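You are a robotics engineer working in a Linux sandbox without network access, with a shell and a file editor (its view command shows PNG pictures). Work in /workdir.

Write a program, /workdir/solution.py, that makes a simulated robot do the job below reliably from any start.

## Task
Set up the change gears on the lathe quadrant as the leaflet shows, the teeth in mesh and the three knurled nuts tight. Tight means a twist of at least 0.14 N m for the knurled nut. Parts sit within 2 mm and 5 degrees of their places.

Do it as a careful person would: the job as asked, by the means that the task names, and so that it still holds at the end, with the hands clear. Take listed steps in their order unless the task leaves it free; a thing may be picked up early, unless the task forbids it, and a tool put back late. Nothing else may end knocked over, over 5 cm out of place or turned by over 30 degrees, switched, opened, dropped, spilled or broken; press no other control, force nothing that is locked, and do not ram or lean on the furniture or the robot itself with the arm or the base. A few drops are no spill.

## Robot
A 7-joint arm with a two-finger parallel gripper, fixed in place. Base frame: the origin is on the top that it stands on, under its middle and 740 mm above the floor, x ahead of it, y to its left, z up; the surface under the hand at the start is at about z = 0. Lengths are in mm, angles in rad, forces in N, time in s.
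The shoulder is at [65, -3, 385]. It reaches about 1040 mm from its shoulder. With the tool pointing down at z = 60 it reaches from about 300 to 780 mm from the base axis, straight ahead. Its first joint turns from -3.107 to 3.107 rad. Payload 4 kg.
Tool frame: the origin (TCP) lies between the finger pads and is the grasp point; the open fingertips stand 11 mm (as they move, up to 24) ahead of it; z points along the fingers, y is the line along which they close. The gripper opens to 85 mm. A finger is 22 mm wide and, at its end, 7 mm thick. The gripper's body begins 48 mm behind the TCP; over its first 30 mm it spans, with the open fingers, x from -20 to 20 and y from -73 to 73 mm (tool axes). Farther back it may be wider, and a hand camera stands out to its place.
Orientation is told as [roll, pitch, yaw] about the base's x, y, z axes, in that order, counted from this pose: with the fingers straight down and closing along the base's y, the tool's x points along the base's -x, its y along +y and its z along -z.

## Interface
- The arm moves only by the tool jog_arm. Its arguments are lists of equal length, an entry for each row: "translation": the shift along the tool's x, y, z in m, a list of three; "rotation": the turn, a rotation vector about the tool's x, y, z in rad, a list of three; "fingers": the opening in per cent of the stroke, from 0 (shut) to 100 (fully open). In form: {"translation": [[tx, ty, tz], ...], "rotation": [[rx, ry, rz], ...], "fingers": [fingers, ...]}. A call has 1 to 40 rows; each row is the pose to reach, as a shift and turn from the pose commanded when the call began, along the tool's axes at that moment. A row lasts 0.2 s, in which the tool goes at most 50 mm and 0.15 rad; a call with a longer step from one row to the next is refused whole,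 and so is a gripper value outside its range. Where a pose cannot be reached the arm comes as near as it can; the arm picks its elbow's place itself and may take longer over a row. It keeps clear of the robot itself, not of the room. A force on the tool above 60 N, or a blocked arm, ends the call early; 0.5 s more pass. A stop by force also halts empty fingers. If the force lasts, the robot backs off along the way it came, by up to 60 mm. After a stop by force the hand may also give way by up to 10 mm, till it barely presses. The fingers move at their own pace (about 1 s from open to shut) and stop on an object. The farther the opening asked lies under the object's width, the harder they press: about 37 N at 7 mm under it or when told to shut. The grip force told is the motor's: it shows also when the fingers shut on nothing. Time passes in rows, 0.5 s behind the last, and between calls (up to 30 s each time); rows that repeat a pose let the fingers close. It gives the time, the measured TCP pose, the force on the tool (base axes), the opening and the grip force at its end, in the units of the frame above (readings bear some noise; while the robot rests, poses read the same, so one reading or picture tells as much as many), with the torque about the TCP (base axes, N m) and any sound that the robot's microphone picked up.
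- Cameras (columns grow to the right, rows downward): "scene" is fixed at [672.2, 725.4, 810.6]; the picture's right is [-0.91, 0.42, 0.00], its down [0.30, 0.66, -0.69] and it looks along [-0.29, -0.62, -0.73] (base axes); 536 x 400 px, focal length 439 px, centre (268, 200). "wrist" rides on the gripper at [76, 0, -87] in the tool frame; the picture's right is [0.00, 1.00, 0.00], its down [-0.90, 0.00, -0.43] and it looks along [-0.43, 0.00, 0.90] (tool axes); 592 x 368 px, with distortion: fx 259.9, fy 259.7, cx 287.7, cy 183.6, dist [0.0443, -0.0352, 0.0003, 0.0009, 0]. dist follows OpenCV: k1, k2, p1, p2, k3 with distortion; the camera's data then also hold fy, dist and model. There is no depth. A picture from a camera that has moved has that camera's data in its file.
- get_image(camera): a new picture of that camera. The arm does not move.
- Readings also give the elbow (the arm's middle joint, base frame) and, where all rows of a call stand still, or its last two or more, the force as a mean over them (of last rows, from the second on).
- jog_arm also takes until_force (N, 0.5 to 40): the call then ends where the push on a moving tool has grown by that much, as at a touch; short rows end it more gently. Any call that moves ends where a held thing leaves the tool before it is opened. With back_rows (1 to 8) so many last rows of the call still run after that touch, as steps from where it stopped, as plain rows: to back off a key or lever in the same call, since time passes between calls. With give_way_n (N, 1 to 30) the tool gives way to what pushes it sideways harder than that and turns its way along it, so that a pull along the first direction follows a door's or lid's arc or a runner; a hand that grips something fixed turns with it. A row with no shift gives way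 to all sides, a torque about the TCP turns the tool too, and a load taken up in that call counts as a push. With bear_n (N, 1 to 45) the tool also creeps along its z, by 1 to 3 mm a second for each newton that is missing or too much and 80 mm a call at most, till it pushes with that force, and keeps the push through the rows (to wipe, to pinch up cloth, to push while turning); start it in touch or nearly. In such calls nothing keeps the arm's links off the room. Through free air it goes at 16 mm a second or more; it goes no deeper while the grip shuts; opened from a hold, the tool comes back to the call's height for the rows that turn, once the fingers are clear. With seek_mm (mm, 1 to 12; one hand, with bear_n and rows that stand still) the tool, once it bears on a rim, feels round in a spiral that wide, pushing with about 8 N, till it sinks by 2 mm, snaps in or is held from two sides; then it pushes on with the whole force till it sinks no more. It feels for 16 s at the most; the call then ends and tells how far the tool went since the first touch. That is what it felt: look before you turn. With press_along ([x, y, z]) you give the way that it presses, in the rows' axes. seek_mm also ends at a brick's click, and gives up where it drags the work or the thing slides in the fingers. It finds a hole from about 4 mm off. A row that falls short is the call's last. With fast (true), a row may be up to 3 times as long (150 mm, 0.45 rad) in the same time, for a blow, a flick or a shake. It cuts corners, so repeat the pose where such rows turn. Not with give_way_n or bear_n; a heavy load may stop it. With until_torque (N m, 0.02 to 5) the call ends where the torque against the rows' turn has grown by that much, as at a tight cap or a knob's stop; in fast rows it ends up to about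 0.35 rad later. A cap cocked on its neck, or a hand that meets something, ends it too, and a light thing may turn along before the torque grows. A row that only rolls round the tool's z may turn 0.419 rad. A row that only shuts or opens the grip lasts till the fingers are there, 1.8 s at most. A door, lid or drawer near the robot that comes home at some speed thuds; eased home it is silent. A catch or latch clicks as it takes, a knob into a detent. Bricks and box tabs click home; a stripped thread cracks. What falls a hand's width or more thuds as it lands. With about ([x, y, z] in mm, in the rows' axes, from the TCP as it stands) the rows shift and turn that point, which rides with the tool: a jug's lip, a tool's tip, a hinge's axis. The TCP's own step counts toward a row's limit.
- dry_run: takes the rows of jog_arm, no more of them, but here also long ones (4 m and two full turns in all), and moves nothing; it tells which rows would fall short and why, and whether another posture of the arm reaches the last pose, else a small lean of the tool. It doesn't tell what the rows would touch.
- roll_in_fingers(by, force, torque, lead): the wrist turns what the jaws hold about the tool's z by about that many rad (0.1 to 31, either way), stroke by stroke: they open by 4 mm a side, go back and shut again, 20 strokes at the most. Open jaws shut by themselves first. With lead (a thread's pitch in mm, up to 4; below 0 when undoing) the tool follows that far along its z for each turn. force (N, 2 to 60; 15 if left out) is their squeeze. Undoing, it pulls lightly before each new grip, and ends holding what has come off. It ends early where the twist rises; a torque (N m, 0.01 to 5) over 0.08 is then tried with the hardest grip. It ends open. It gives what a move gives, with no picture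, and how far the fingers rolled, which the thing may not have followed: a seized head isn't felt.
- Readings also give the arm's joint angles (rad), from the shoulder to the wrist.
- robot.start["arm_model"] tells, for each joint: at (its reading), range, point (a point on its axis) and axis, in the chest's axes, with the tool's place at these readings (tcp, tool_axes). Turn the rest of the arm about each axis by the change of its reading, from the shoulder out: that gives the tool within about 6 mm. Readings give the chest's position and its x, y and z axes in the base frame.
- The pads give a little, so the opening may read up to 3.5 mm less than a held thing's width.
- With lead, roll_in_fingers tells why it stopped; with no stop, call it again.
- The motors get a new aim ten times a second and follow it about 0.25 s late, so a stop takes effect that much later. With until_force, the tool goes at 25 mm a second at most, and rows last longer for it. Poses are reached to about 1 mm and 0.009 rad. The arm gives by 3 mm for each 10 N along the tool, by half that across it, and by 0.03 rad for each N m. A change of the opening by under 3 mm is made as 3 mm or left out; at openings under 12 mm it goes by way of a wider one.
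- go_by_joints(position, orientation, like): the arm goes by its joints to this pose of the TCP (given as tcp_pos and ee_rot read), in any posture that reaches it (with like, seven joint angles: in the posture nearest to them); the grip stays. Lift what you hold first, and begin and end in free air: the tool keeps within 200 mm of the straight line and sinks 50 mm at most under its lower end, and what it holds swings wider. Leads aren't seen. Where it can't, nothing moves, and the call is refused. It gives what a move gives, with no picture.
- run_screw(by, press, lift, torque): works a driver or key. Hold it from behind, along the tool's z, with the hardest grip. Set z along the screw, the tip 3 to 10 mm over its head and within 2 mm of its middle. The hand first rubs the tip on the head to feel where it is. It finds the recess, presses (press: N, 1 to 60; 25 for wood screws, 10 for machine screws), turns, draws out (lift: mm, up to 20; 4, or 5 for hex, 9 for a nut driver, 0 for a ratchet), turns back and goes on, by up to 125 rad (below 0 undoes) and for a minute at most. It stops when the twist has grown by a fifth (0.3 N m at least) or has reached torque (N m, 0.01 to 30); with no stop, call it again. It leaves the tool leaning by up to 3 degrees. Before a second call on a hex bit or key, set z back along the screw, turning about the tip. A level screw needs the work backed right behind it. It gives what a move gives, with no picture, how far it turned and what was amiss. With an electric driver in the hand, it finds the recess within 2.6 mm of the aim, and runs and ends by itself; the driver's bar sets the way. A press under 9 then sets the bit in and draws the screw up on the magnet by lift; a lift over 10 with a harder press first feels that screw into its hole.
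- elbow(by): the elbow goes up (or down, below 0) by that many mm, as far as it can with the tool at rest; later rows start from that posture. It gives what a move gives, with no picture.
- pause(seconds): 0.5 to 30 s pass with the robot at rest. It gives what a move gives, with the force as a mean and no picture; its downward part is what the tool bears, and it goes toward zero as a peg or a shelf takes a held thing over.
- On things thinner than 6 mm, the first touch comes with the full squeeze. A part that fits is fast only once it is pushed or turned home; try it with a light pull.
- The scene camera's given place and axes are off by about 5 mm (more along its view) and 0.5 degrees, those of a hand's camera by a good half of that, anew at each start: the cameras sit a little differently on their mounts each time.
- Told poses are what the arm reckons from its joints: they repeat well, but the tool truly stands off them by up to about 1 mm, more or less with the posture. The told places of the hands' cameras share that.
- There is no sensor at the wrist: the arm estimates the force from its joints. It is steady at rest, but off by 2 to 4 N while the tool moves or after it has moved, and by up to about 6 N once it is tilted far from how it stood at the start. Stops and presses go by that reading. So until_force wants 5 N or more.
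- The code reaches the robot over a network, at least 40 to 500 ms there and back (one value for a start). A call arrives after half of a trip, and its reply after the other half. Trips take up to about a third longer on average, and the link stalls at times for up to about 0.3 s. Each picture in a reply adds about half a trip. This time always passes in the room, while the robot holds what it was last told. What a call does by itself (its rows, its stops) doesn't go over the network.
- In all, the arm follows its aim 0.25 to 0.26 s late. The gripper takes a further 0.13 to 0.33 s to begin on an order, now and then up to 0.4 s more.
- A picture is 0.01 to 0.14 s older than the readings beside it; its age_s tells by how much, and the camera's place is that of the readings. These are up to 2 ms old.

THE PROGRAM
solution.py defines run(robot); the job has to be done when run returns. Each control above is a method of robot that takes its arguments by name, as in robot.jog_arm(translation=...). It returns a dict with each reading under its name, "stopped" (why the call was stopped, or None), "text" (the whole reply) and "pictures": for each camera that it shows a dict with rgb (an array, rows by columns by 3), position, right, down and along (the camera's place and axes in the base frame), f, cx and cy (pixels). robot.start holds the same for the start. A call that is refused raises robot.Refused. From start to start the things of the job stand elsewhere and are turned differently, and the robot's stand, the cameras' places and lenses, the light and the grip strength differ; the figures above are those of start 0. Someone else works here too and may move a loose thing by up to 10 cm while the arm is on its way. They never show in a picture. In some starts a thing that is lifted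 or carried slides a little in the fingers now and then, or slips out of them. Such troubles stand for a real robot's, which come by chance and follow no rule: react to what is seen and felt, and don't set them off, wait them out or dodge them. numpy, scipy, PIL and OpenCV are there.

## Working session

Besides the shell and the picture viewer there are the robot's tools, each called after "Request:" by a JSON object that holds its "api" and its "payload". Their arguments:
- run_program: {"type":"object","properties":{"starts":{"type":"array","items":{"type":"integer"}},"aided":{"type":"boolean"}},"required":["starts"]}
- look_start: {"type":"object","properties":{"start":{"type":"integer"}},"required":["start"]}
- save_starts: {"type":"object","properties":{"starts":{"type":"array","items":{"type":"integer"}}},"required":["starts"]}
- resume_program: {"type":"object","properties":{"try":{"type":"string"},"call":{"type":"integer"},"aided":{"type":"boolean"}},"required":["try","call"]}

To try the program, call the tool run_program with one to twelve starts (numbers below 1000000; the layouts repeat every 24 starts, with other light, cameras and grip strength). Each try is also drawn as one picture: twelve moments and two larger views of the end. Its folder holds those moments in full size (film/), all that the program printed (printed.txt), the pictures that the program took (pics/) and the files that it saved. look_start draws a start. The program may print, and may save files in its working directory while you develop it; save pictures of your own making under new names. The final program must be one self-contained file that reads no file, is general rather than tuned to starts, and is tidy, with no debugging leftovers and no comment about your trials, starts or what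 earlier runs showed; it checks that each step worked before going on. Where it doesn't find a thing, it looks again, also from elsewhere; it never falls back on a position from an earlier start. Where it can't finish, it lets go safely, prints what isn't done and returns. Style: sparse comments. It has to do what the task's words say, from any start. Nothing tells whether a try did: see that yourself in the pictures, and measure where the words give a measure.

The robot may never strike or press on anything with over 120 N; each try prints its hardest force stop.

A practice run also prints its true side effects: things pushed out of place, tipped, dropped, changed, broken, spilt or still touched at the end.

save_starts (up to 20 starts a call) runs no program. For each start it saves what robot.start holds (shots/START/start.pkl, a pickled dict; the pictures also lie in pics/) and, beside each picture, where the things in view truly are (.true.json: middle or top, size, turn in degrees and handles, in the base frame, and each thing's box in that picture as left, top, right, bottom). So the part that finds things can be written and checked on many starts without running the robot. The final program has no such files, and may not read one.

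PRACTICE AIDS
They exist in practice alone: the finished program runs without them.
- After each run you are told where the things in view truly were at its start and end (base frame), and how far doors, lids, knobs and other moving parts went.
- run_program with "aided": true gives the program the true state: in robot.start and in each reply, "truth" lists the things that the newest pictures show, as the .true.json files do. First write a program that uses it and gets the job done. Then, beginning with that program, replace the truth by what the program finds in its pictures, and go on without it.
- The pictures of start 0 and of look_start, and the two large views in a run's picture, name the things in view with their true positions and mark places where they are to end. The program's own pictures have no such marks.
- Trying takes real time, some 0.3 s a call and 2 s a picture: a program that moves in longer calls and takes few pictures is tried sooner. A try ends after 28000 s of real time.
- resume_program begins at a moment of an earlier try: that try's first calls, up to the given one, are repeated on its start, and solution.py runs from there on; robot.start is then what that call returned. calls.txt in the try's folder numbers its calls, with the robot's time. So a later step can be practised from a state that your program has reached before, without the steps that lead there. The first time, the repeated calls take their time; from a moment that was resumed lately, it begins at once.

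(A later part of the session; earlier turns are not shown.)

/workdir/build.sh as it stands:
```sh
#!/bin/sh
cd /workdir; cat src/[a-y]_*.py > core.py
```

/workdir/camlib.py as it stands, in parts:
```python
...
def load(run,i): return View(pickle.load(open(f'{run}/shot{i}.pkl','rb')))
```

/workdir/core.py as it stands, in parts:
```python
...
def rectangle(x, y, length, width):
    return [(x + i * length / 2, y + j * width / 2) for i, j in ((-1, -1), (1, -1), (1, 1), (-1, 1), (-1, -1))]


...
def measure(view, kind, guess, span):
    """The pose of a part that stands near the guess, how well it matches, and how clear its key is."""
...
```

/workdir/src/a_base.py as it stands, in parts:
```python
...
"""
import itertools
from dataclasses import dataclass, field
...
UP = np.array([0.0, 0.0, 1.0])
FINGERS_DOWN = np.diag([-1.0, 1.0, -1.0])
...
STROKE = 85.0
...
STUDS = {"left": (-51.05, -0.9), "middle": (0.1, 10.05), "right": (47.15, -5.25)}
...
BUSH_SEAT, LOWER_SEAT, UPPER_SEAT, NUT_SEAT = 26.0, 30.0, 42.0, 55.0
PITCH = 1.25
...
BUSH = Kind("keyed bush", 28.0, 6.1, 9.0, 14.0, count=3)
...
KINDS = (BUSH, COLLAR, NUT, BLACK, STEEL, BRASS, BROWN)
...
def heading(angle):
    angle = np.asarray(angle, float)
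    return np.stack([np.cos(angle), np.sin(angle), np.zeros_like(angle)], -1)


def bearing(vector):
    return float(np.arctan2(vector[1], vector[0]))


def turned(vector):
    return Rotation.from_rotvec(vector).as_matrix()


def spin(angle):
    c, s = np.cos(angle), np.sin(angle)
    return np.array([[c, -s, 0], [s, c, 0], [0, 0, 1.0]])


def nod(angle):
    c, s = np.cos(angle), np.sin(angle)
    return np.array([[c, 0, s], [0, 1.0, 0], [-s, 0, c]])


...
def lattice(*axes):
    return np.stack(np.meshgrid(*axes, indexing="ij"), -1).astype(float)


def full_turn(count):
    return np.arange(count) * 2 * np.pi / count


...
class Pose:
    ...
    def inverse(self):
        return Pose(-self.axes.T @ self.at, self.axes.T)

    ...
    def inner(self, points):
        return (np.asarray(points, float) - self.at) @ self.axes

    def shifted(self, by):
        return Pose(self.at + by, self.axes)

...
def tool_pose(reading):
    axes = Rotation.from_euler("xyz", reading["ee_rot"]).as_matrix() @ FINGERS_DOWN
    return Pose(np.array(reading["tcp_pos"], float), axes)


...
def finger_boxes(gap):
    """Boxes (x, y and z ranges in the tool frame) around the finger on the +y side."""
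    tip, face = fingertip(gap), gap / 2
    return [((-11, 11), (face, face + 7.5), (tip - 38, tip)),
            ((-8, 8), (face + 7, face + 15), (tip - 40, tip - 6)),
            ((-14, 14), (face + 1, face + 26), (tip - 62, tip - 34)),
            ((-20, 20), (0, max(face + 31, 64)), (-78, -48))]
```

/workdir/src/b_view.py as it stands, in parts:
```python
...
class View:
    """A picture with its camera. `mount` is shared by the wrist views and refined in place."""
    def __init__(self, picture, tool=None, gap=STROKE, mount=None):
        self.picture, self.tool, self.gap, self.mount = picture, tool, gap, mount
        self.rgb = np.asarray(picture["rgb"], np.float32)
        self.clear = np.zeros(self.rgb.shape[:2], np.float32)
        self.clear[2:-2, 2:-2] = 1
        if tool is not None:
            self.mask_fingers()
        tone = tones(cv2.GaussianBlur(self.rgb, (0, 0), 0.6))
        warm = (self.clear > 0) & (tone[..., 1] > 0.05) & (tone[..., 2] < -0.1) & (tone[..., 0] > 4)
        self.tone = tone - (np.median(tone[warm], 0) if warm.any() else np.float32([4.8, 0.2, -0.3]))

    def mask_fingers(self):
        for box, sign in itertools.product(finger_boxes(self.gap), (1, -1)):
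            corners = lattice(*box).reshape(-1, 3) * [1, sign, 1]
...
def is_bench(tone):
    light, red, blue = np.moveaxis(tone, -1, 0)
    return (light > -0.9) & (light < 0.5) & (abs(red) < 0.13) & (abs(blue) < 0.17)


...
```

View /workdir/v/a.png

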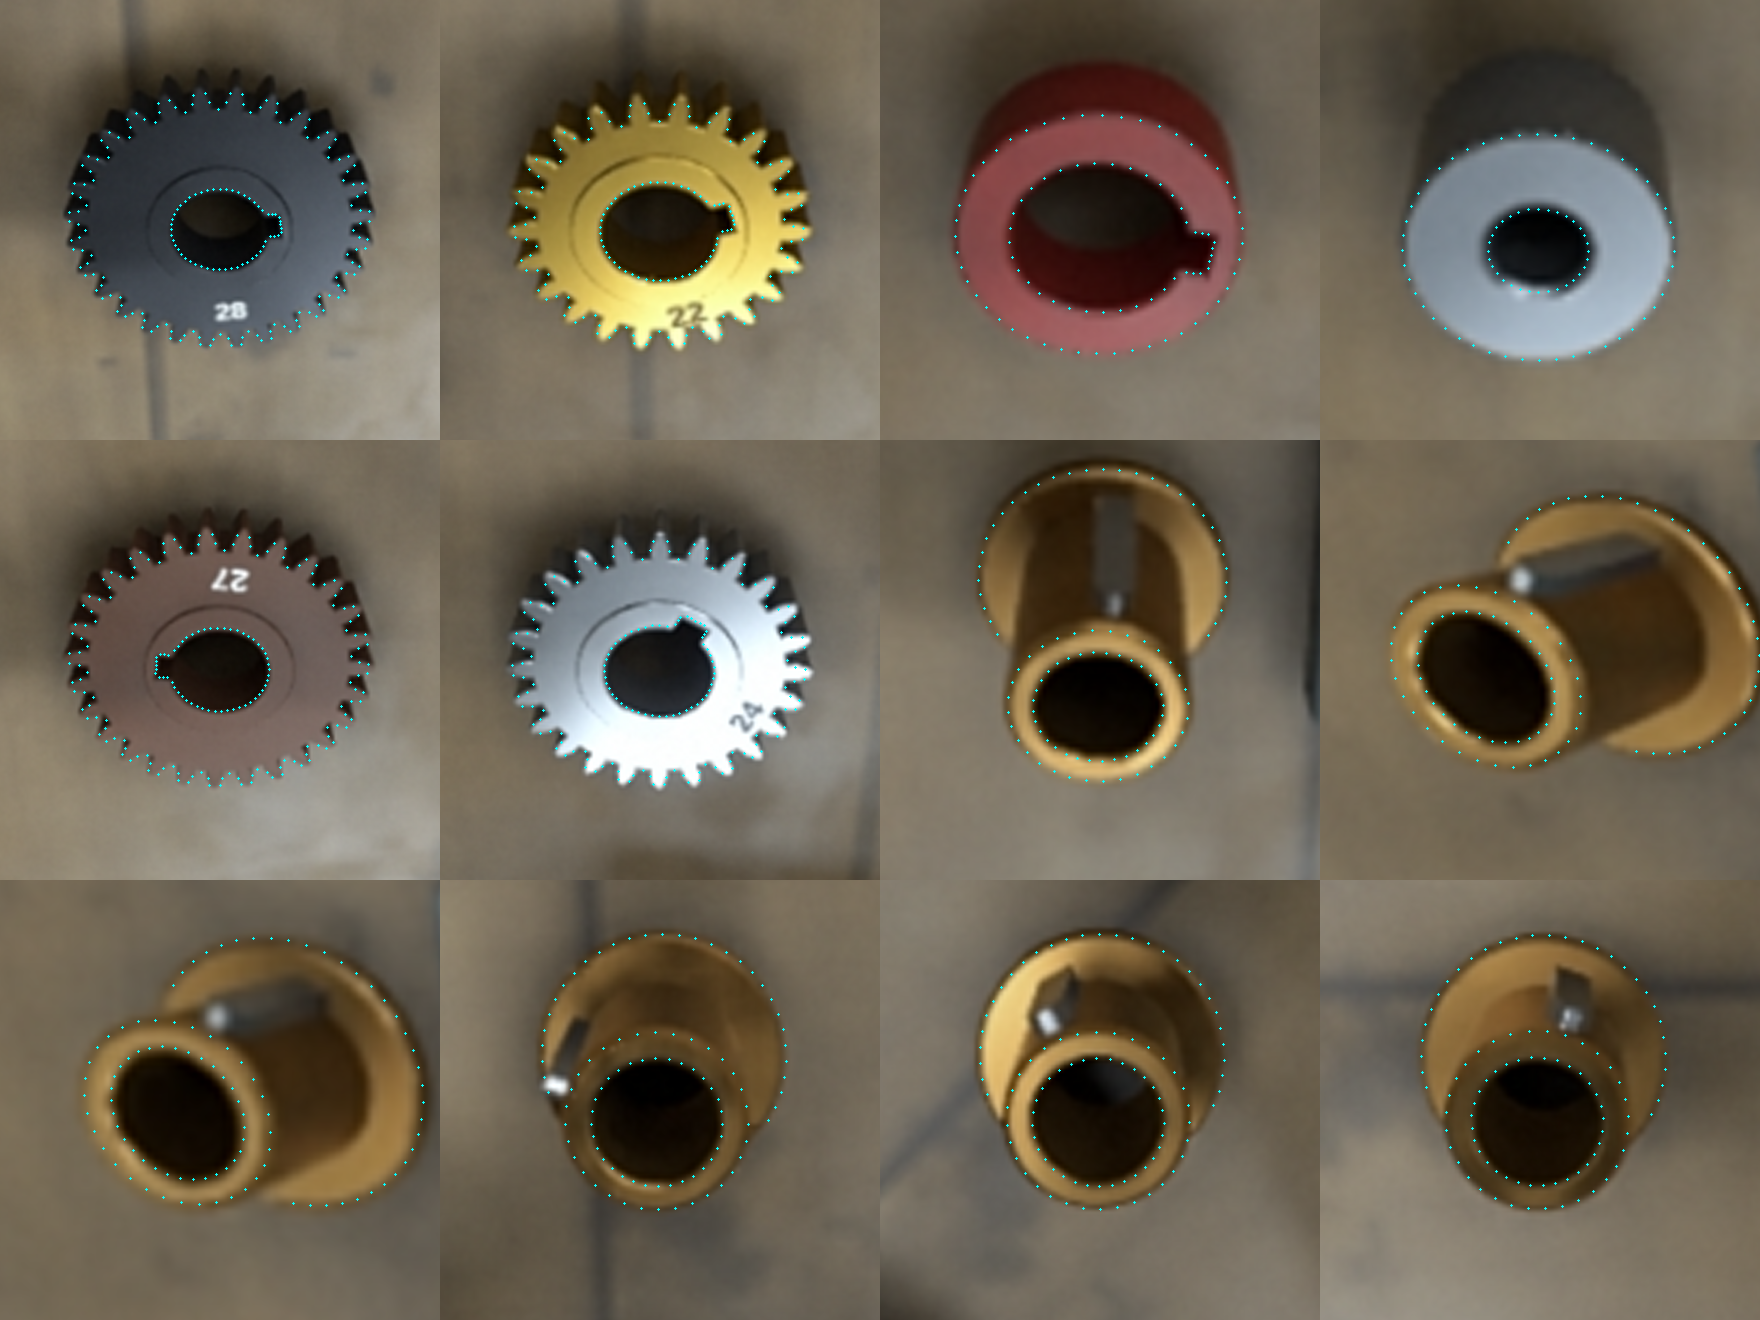

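```bash
cd /workdir; cat > src/e_arm.py <<'E'


# ---------------------------------------------------------------- the arm

class Setback(Exception):
    """A step went wrong in a way that another try may mend."""


class Unfinished(Exception):
    """The job can't go on."""


class Kinematics:
    def __init__(self, start):
        model = start["arm_model"]
        chest = Pose(np.array(start["chest position"]), np.array(start["chest axes"]).T)
        axes = np.array(model["axis"]) @ chest.axes.T
        self.axes = axes / np.linalg.norm(axes, axis=1, keepdims=True)
        self.points = chest.outer(model["point"])
        self.tool = chest @ Pose(np.array(model["tcp"]), np.array(model["tool_axes"]).T)
        self.angles, self.limits = np.array(model["at"]), np.array(model["range"])
        tool, points, _ = self.forward(np.zeros(7))
        self.shoulder = np.append(points[0, :2], points[1, 2])
        self.lengths = np.diff([points[1, 2], points[3, 2], points[5, 2], tool.at[2]])

    def forward(self, angles):
        link, points, axes = Pose(np.zeros(3)), [], []
        turns = turned(self.axes * (angles - self.angles)[:, None])
        for point, axis, turn in zip(self.points, self.axes, turns):
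            points.append(link.outer(point))
            axes.append(link.axes @ axis)
            link = link @ Pose(point - turn @ point, turn)
        return link @ self.tool, np.array(points), np.array(axes)

    def solve(self, pose):
        """Joint angles for the pose with the elbow up, or None."""
        upper, fore, hand = self.lengths
        wrist = pose.at - hand * pose.axes[:, 2] - self.shoulder
        bend = (wrist @ wrist - upper ** 2 - fore ** 2) / (2 * upper * fore)
        if not -0.79 < bend < 0.955 or np.hypot(*wrist[:2]) < 150:
            return None
        base, elbow = bearing(wrist), np.arccos(bend)
        lift = np.arctan2(np.hypot(*wrist[:2]), wrist[2]) - np.arctan2(fore * np.sin(elbow), upper + fore * bend)
        rest = (spin(base) @ nod(lift + elbow)).T @ pose.axes @ np.diag([-1.0, -1.0, 1.0])
        x, y, z = rest[:, 2]
        twist = np.arctan2(y * np.sign(x), abs(x) + 0.002 / (abs(x) + abs(y) + 0.002))
        flex = np.arctan2(x * np.cos(twist) + y * np.sin(twist), z)
        roll = bearing(((spin(twist) @ nod(flex)).T @ rest)[:, 0])
        angles = np.array([base, lift, 0, elbow, -twist, flex, -roll])
        for _ in range(4):
            tool, points, axes = self.forward(angles)
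            miss = np.append((pose.at - tool.at) / 300, Rotation.from_matrix(pose.axes @ tool.axes.T).as_rotvec())
            slopes = np.hstack([np.cross(axes, tool.at - points) / 300, axes])
            angles = angles + slopes @ np.linalg.solve(slopes.T @ slopes + 1e-4 * np.eye(6), miss)
        room = np.minimum(angles - self.limits[:, 0], self.limits[:, 1] - angles)
        return angles if np.linalg.norm(miss) < 0.01 and room.min() > 0.05 and room[6] > 0.3 else None

    def azimuth(self, point):
        return bearing(point - self.shoulder)


def box_surface(box, spacing, margin=0):
    sides = [np.linspace(low - margin, high + margin, int((high - low + 2 * margin) / spacing) + 2)
             for low, high in box]
    points = lattice(*sides)
    outer = np.ones(points.shape[:3], bool)
    outer[1:-1, 1:-1, 1:-1] = False
    return points[outer]


@functools.lru_cache(None)
def hand_points(gap):
    finger = np.vstack([box_surface(box, 7) for box in finger_boxes(gap)])
    body = [((40, 100), (-24, 24), (-125, -72)), ((0, 102), (-45, 45), (-190, -130)),
            ((-68, 0), (-38, 38), (-145, -85)), ((-42, 42), (-42, 42), (-360, -78))]
    return np.vstack([finger, finger * [1, -1, 1]] + [box_surface(box, 13, 5) for box in body])


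class Arm:
    """Moves the hand and keeps track of the pose that it was last told."""

    def __init__(self, robot):
        self.robot, self.reading = robot, robot.start
        self.kinematics = Kinematics(robot.start)
        self.aim, self.opening = self.pose, STROKE
        self.mount = np.zeros(6)

    @property
    def pose(self):
        return tool_pose(self.reading)

    @property
    def gap(self):
        return self.reading["finger_gap"]

    def look(self):
        return View(self.robot.get_image(camera="wrist")["pictures"]["wrist"], self.pose, self.gap, self.mount)

    def look_from_outside(self):
        return View(self.robot.get_image(camera="scene")["pictures"]["scene"])

    def jog(self, goal, step=25.0, rest=1, **options):
        """Goes straight to the goal; tells whether it got there without being stopped."""
        way = self.aim.inverse() @ goal
        turn, length = Rotation.from_matrix(way.axes).as_rotvec(), np.linalg.norm(way.at)
        rows = int(np.clip(np.ceil(max(length / step, np.linalg.norm(turn) / 0.1)), 1, 40 - rest))
        shares = np.minimum(np.arange(1, rows + rest + 1) / rows, 1)
        self.reading = self.robot.jog_arm(
            translation=np.outer(shares, way.at / 1000).tolist(), rotation=np.outer(shares, turn).tolist(),
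            fingers=[100 * self.opening / STROKE] * len(shares), **options)
        stopped, text = self.reading["stopped"], self.reading["text"]
        if not stopped and "reach" not in text and "bear_n" not in options:
            self.aim = goal
            return True
        if "on the row's line" in text and length > 1:
            share = np.clip(self.aim.inner(self.pose.at) @ way.at / length ** 2, 0, 1)
            self.aim = self.aim @ Pose(share * way.at, turned(share * turn))
        else:
            self.aim = self.pose
        return False

    def rise(self, by, step=25.0):
        return self.jog(self.aim.shifted(by * UP), step)

    def set_fingers(self, opening):
        self.opening = float(np.clip(opening, 0, STROKE))
        self.jog(self.aim, rest=2)

    def swing(self, goal, angles):
        """Goes to the goal by the joints; tells whether it got there."""
        orientation = Rotation.from_matrix(goal.axes @ FINGERS_DOWN).as_euler("xyz")
        try:
            self.reading = self.robot.go_by_joints(
                position=goal.at.tolist(), orientation=orientation.tolist(), like=angles.tolist())
        except self.robot.Refused:
            return False
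        there = not self.reading["stopped"] and np.linalg.norm(self.pose.at - goal.at) < 4
        self.aim = goal if there else self.pose
        return there

    def route(self, goal, clearance):
        """Waypoints to the goal whose joint paths keep `clearance` above zero, or None."""
        start = np.array(self.reading["joint angles"])
        allowed = min(0, clearance(self.pose) - 3)

        def leg(begin, pose):
            end = self.kinematics.solve(pose)
            if end is None:
                return None
            shares = np.linspace(0, 1, int(abs(end - begin).max() / 0.03) + 5)
            path = [self.kinematics.forward(begin + share * (end - begin))[0] for share in shares]
            if any(clearance(tool) < allowed for tool in path[1:]):
                return None
            places = np.array([tool.at for tool in path])
            wide = np.linalg.norm(places - places[0] - np.outer(shares, places[-1] - places[0]), axis=1).max() > 170
            if wide or places[:, 2].min() < places[[0, -1], 2].min() - 40:
                middle = (begin + end) / 2
                return [(self.kinematics.forward(middle)[0], middle), (pose, end)]
            return [(pose, end)]

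        def raised(pose, by):
            """The pose lifted, and drawn in where the arm needs that."""
            inward = -heading(self.kinematics.azimuth(pose.at))
            choices = (pose.shifted(by * UP + draw * inward) for draw in (0, 40, -40, 100, -100))
            return next((choice for choice in choices if self.kinematics.solve(choice) is not None), pose)

        lifts = (0, 50, 130, 280)
        for first, last in sorted(itertools.product(lifts, lifts), key=lambda pair: sum(pair) + 60 * all(pair)):
            stops = [raised(self.pose, first)] * bool(first) + [raised(goal, last)] * bool(last) + [goal]
            route = [(self.pose, start)]
            for stop in stops:
                onward = leg(route[-1][1], stop)
                if onward is None:
                    break
                route += onward
            else:
                return route[1:]
        return None

    def roll(self, by, torque):
        self.reading = self.robot.roll_in_fingers(by=by, force=15, torque=torque, lead=PITCH)
        self.aim, self.opening = self.pose, self.gap
        return abs(self.reading["fingers rolled"]), self.reading["stopped"] or ""
E
cat > src/d_bench.py <<'E'


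# ---------------------------------------------------------------- the bench

@dataclass(eq=False)
class Part:
    kind: Kind
    pose: Pose
    score: float = 1.0


def spot_parts(view, quadrant):
    return [Part(k, Pose(np.array([*t["centre"][:2], 0.0]) + np.random.randn(3) * [2, 2, 0]))
            for t in view.truth for k in KINDS
            if k.name == t["name"] and t["centre"][2] < 16 and view.look(np.array(t["centre"]))[1]]


class Terrain:
    """How high things stand on the bench, on a grid along the quadrant."""

    CELL, HALF = 2.0, np.array([900.0, 700.0])

    def __init__(self, frame):
        self.frame = frame
        x, y = (np.arange(-half, half, 2 * self.CELL) + self.CELL / 2 for half in self.HALF)
        self.grid = frame.outer(lattice(x, y, [0])[:, :, 0])
        self.behind = y > 130
        self.bare = np.zeros(self.grid.shape[:2], bool)
        self.tight = self.roomy = None

    def learn(self, view):
        tone, seen = view.look(self.grid)
        bare = cv2.morphologyEx(np.uint8(is_bench(tone) & seen), cv2.MORPH_OPEN, np.ones((5, 5)))
        self.bare |= bare > 0

    def cells(self, points):
        return (self.frame.inner(points)[..., :2] + self.HALF) / self.CELL

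    def backdrop(self):
        """Whatever hides the bench behind the quadrant is taken for a leaflet that leans back."""
        covered = cv2.morphologyEx(np.uint8(~self.bare), cv2.MORPH_OPEN, np.ones((19, 19))) * self.behind
        depth = np.zeros(covered.shape, np.float32)
        for row in np.flatnonzero(self.behind):
            depth[:, row] = (depth[:, row - 1] + 2 * self.CELL) * covered[:, row]
        depth = cv2.dilate(depth, np.ones((13, 1))) * cv2.dilate(np.uint8(covered), np.ones((3, 3)))
        heights = np.minimum(2.2 * depth + 12 * (depth > 0), 280).astype(np.float32)
        return cv2.resize(heights, None, fx=2, fy=2, interpolation=cv2.INTER_NEAREST)

    def draw(self, quadrant, parts):
        """Puts the robot's stand, the quadrant and these parts on the map."""
        def ring(pose, radius):
            return pose.outer((radius + 1) * heading(full_turn(24)))

        def block(pose, *sides):
            return pose.outer([[x, y, 0] for x, y in rectangle(*sides)])

        base = Pose(np.zeros(3))
        studs = [quadrant @ Pose(np.array([x, y, 0])) for x, y in STUDS.values()]
        shapes = [(block(base, 0, 50, 232, 342), 106), (ring(base.shifted([60, 0, 0]), 56), 480),
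                  (ring(base.shifted([-70, 170, 0]), 50), 900), (block(quadrant, 0, 0, 182, 97), 8),
                  (cv2.convexHull(np.float32(np.vstack([ring(stud, 21) for stud in studs])[:, :2]))[:, 0], BUSH_SEAT)]
        shapes += [(ring(quadrant @ Pose(corner), 7), 15)
                   for corner in lattice([-80, 80], [-37.5, 37.5], [0]).reshape(-1, 3)]
        shapes += [(ring(stud, 6), 67) for stud in studs]
        for part in parts:
            shapes += [(ring(part.pose, part.kind.radius), part.pose.at[2] + part.kind.height),
                       (ring(part.pose, part.kind.reach), part.pose.at[2] + 4)]
        things = np.zeros(np.int32(2 * self.HALF / self.CELL), np.float32)
        for corners, height in sorted(shapes, key=lambda shape: shape[1]):
            cells = self.cells(np.pad(corners[:, :2], ((0, 0), (0, 1))))[:, ::-1]
            cv2.fillConvexPoly(things, np.int32(np.round(cells * 16)), float(height), shift=4)
        self.tight = np.maximum(things, self.backdrop())
        self.roomy = np.maximum(cv2.dilate(self.tight, cv2.getStructuringElement(cv2.MORPH_ELLIPSE, (11, 11))), 28) + 7

    def clearance(self, points, heights):
        rows, columns = np.clip(np.int32(self.cells(points) + 0.5), 0, np.array(heights.shape) - 1).T
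        return (points[:, 2] - heights[rows, columns]).min()

    def free_spots(self, radius):
        """Places where the bench is seen to be bare all around, nearest to the quadrant first."""
        bare = cv2.morphologyEx(np.uint8(self.bare), cv2.MORPH_CLOSE, np.ones((7, 7))) & (self.tight[::2, ::2] == 0)
        room = cv2.distanceTransform(bare, cv2.DIST_L2, 5) * 2 * self.CELL
        spots = self.grid[::8, ::8][room[::8, ::8] > radius]
        return spots[np.argsort(np.linalg.norm(spots - self.frame.outer([0, -80, 0]), axis=1))]
E
sed -i 's/^import itertools/import functools\nimport itertools/' src/a_base.py
python - <<'E'
import re
s=open('/workdir/src/b_view.py').read()
s=s.replace("""        warm = (self.clear > 0) & (tone[..., 1] > 0.05) & (tone[..., 2] < -0.1) & (tone[..., 0] > 4)
""","""        warm = (self.clear > 0) & (tone[..., 1] > 0.05) & (tone[..., 2] < -0.1) & (tone[..., 0] > 4)
        if tool is None:
            rows, columns = np.indices(warm.shape) / np.array(warm.shape)[:, None, None]
            warm &= (abs(rows - 0.6) < 0.2) & (abs(columns - 0.5) < 0.15)
""")
open('/workdir/src/b_view.py','w').write(s)
E
cat > t5.py <<'E'
from dv import *
import json
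rows={k.name:[] for k in KINDS}; rows['paper']=[]
for s in range(40):
    d=pickle.load(open(f'shots/{s}/start.pkl','rb'))
    for cam in ('scene','wrist'):
        v=View(d['pictures'][cam]) if cam=='scene' else View(d['pictures'][cam],tool_pose(d),85,np.zeros(6))
        for t in json.load(open(f'shots/{s}/pics/000_{cam}.true.json'))['things']:
            if t['name']=='change gear leaflet':
                lp=Pose(np.array([*t['centre'][:2],0]),spin(np.radians(t['yaw'])))
                P=lp.outer(np.array([[x,-96+z*.47,z] for x in range(-180,181,10) for z in range(20,240,10)])); tone,seen=v.look(P)
                if seen.sum()>100:
                    tt=tone[seen]; tt=tt[tt[:,0]>np.percentile(tt[:,0],60)]; rows['paper'].append(np.median(tt,0))
            if cam=='wrist':
                for k in KINDS:
                    if k.name==t['name']:
                        p,m,c=measure(v,k,[*t['centre'][:2],0],7)
                        if m<.3: continue
                        r=11.5 if k is BUSH else (k.bore+k.radius)/2-(k.teeth>0)
                        tone,seen=v.look(p.outer(r*heading(full_turn(20))+(4 if k is BUSH else k.height)*UP))
                        if seen.all(): rows[k.name].append(np.median(tone,0))
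for n,r in rows.items():
    r=np.array(r); print(n,len(r),*[np.percentile(r[:,i],[0,10,50,90,100]) for i in range(3)])
E
sh build.sh; python t5.py
```

```text
keyed bush 69 [-0.8  -0.65 -0.34  0.04  0.5 ] [-0.11  0.05  0.13  0.17  0.18] [-0.39 -0.31 -0.26 -0.19 -0.09]
red spacing collar 42 [-1.01 -0.32 -0.16 -0.02  0.17] [0.26 0.33 0.49 0.63 0.73] [-0.06  0.11  0.14  0.15  0.16]
knurled nut 77 [-0.22 -0.06  0.23  0.53  0.63] [-0.21 -0.17 -0.15 -0.13 -0.12] [0.17 0.2  0.22 0.26 0.3 ]
black iron gear 25 [-0.86 -0.78 -0.55 -0.21 -0.11] [-0.19 -0.17 -0.15 -0.14 -0.13] [0.2  0.23 0.26 0.27 0.3 ]
bright steel gear 26 [-0.23  0.01  0.36  0.6   0.76] [-0.23 -0.21 -0.15 -0.13 -0.12] [0.16 0.2  0.22 0.29 0.33]
yellow brass gear 24 [-0.39 -0.31 -0.02  0.56  0.67] [-0.15 -0.09  0.05  0.08  0.09] [-0.58 -0.56 -0.51 -0.07  0.16]
brown fiber gear 26 [-0.36 -0.3  -0.19 -0.1   0.03] [0.07 0.11 0.13 0.16 0.17] [0.01 0.03 0.06 0.07 0.08]
paper 31 [0.36 0.37 0.42 0.5  0.56] [-0.14 -0.13 -0.12 -0.1  -0.1 ] [0.12 0.14 0.15 0.19 0.22]
```

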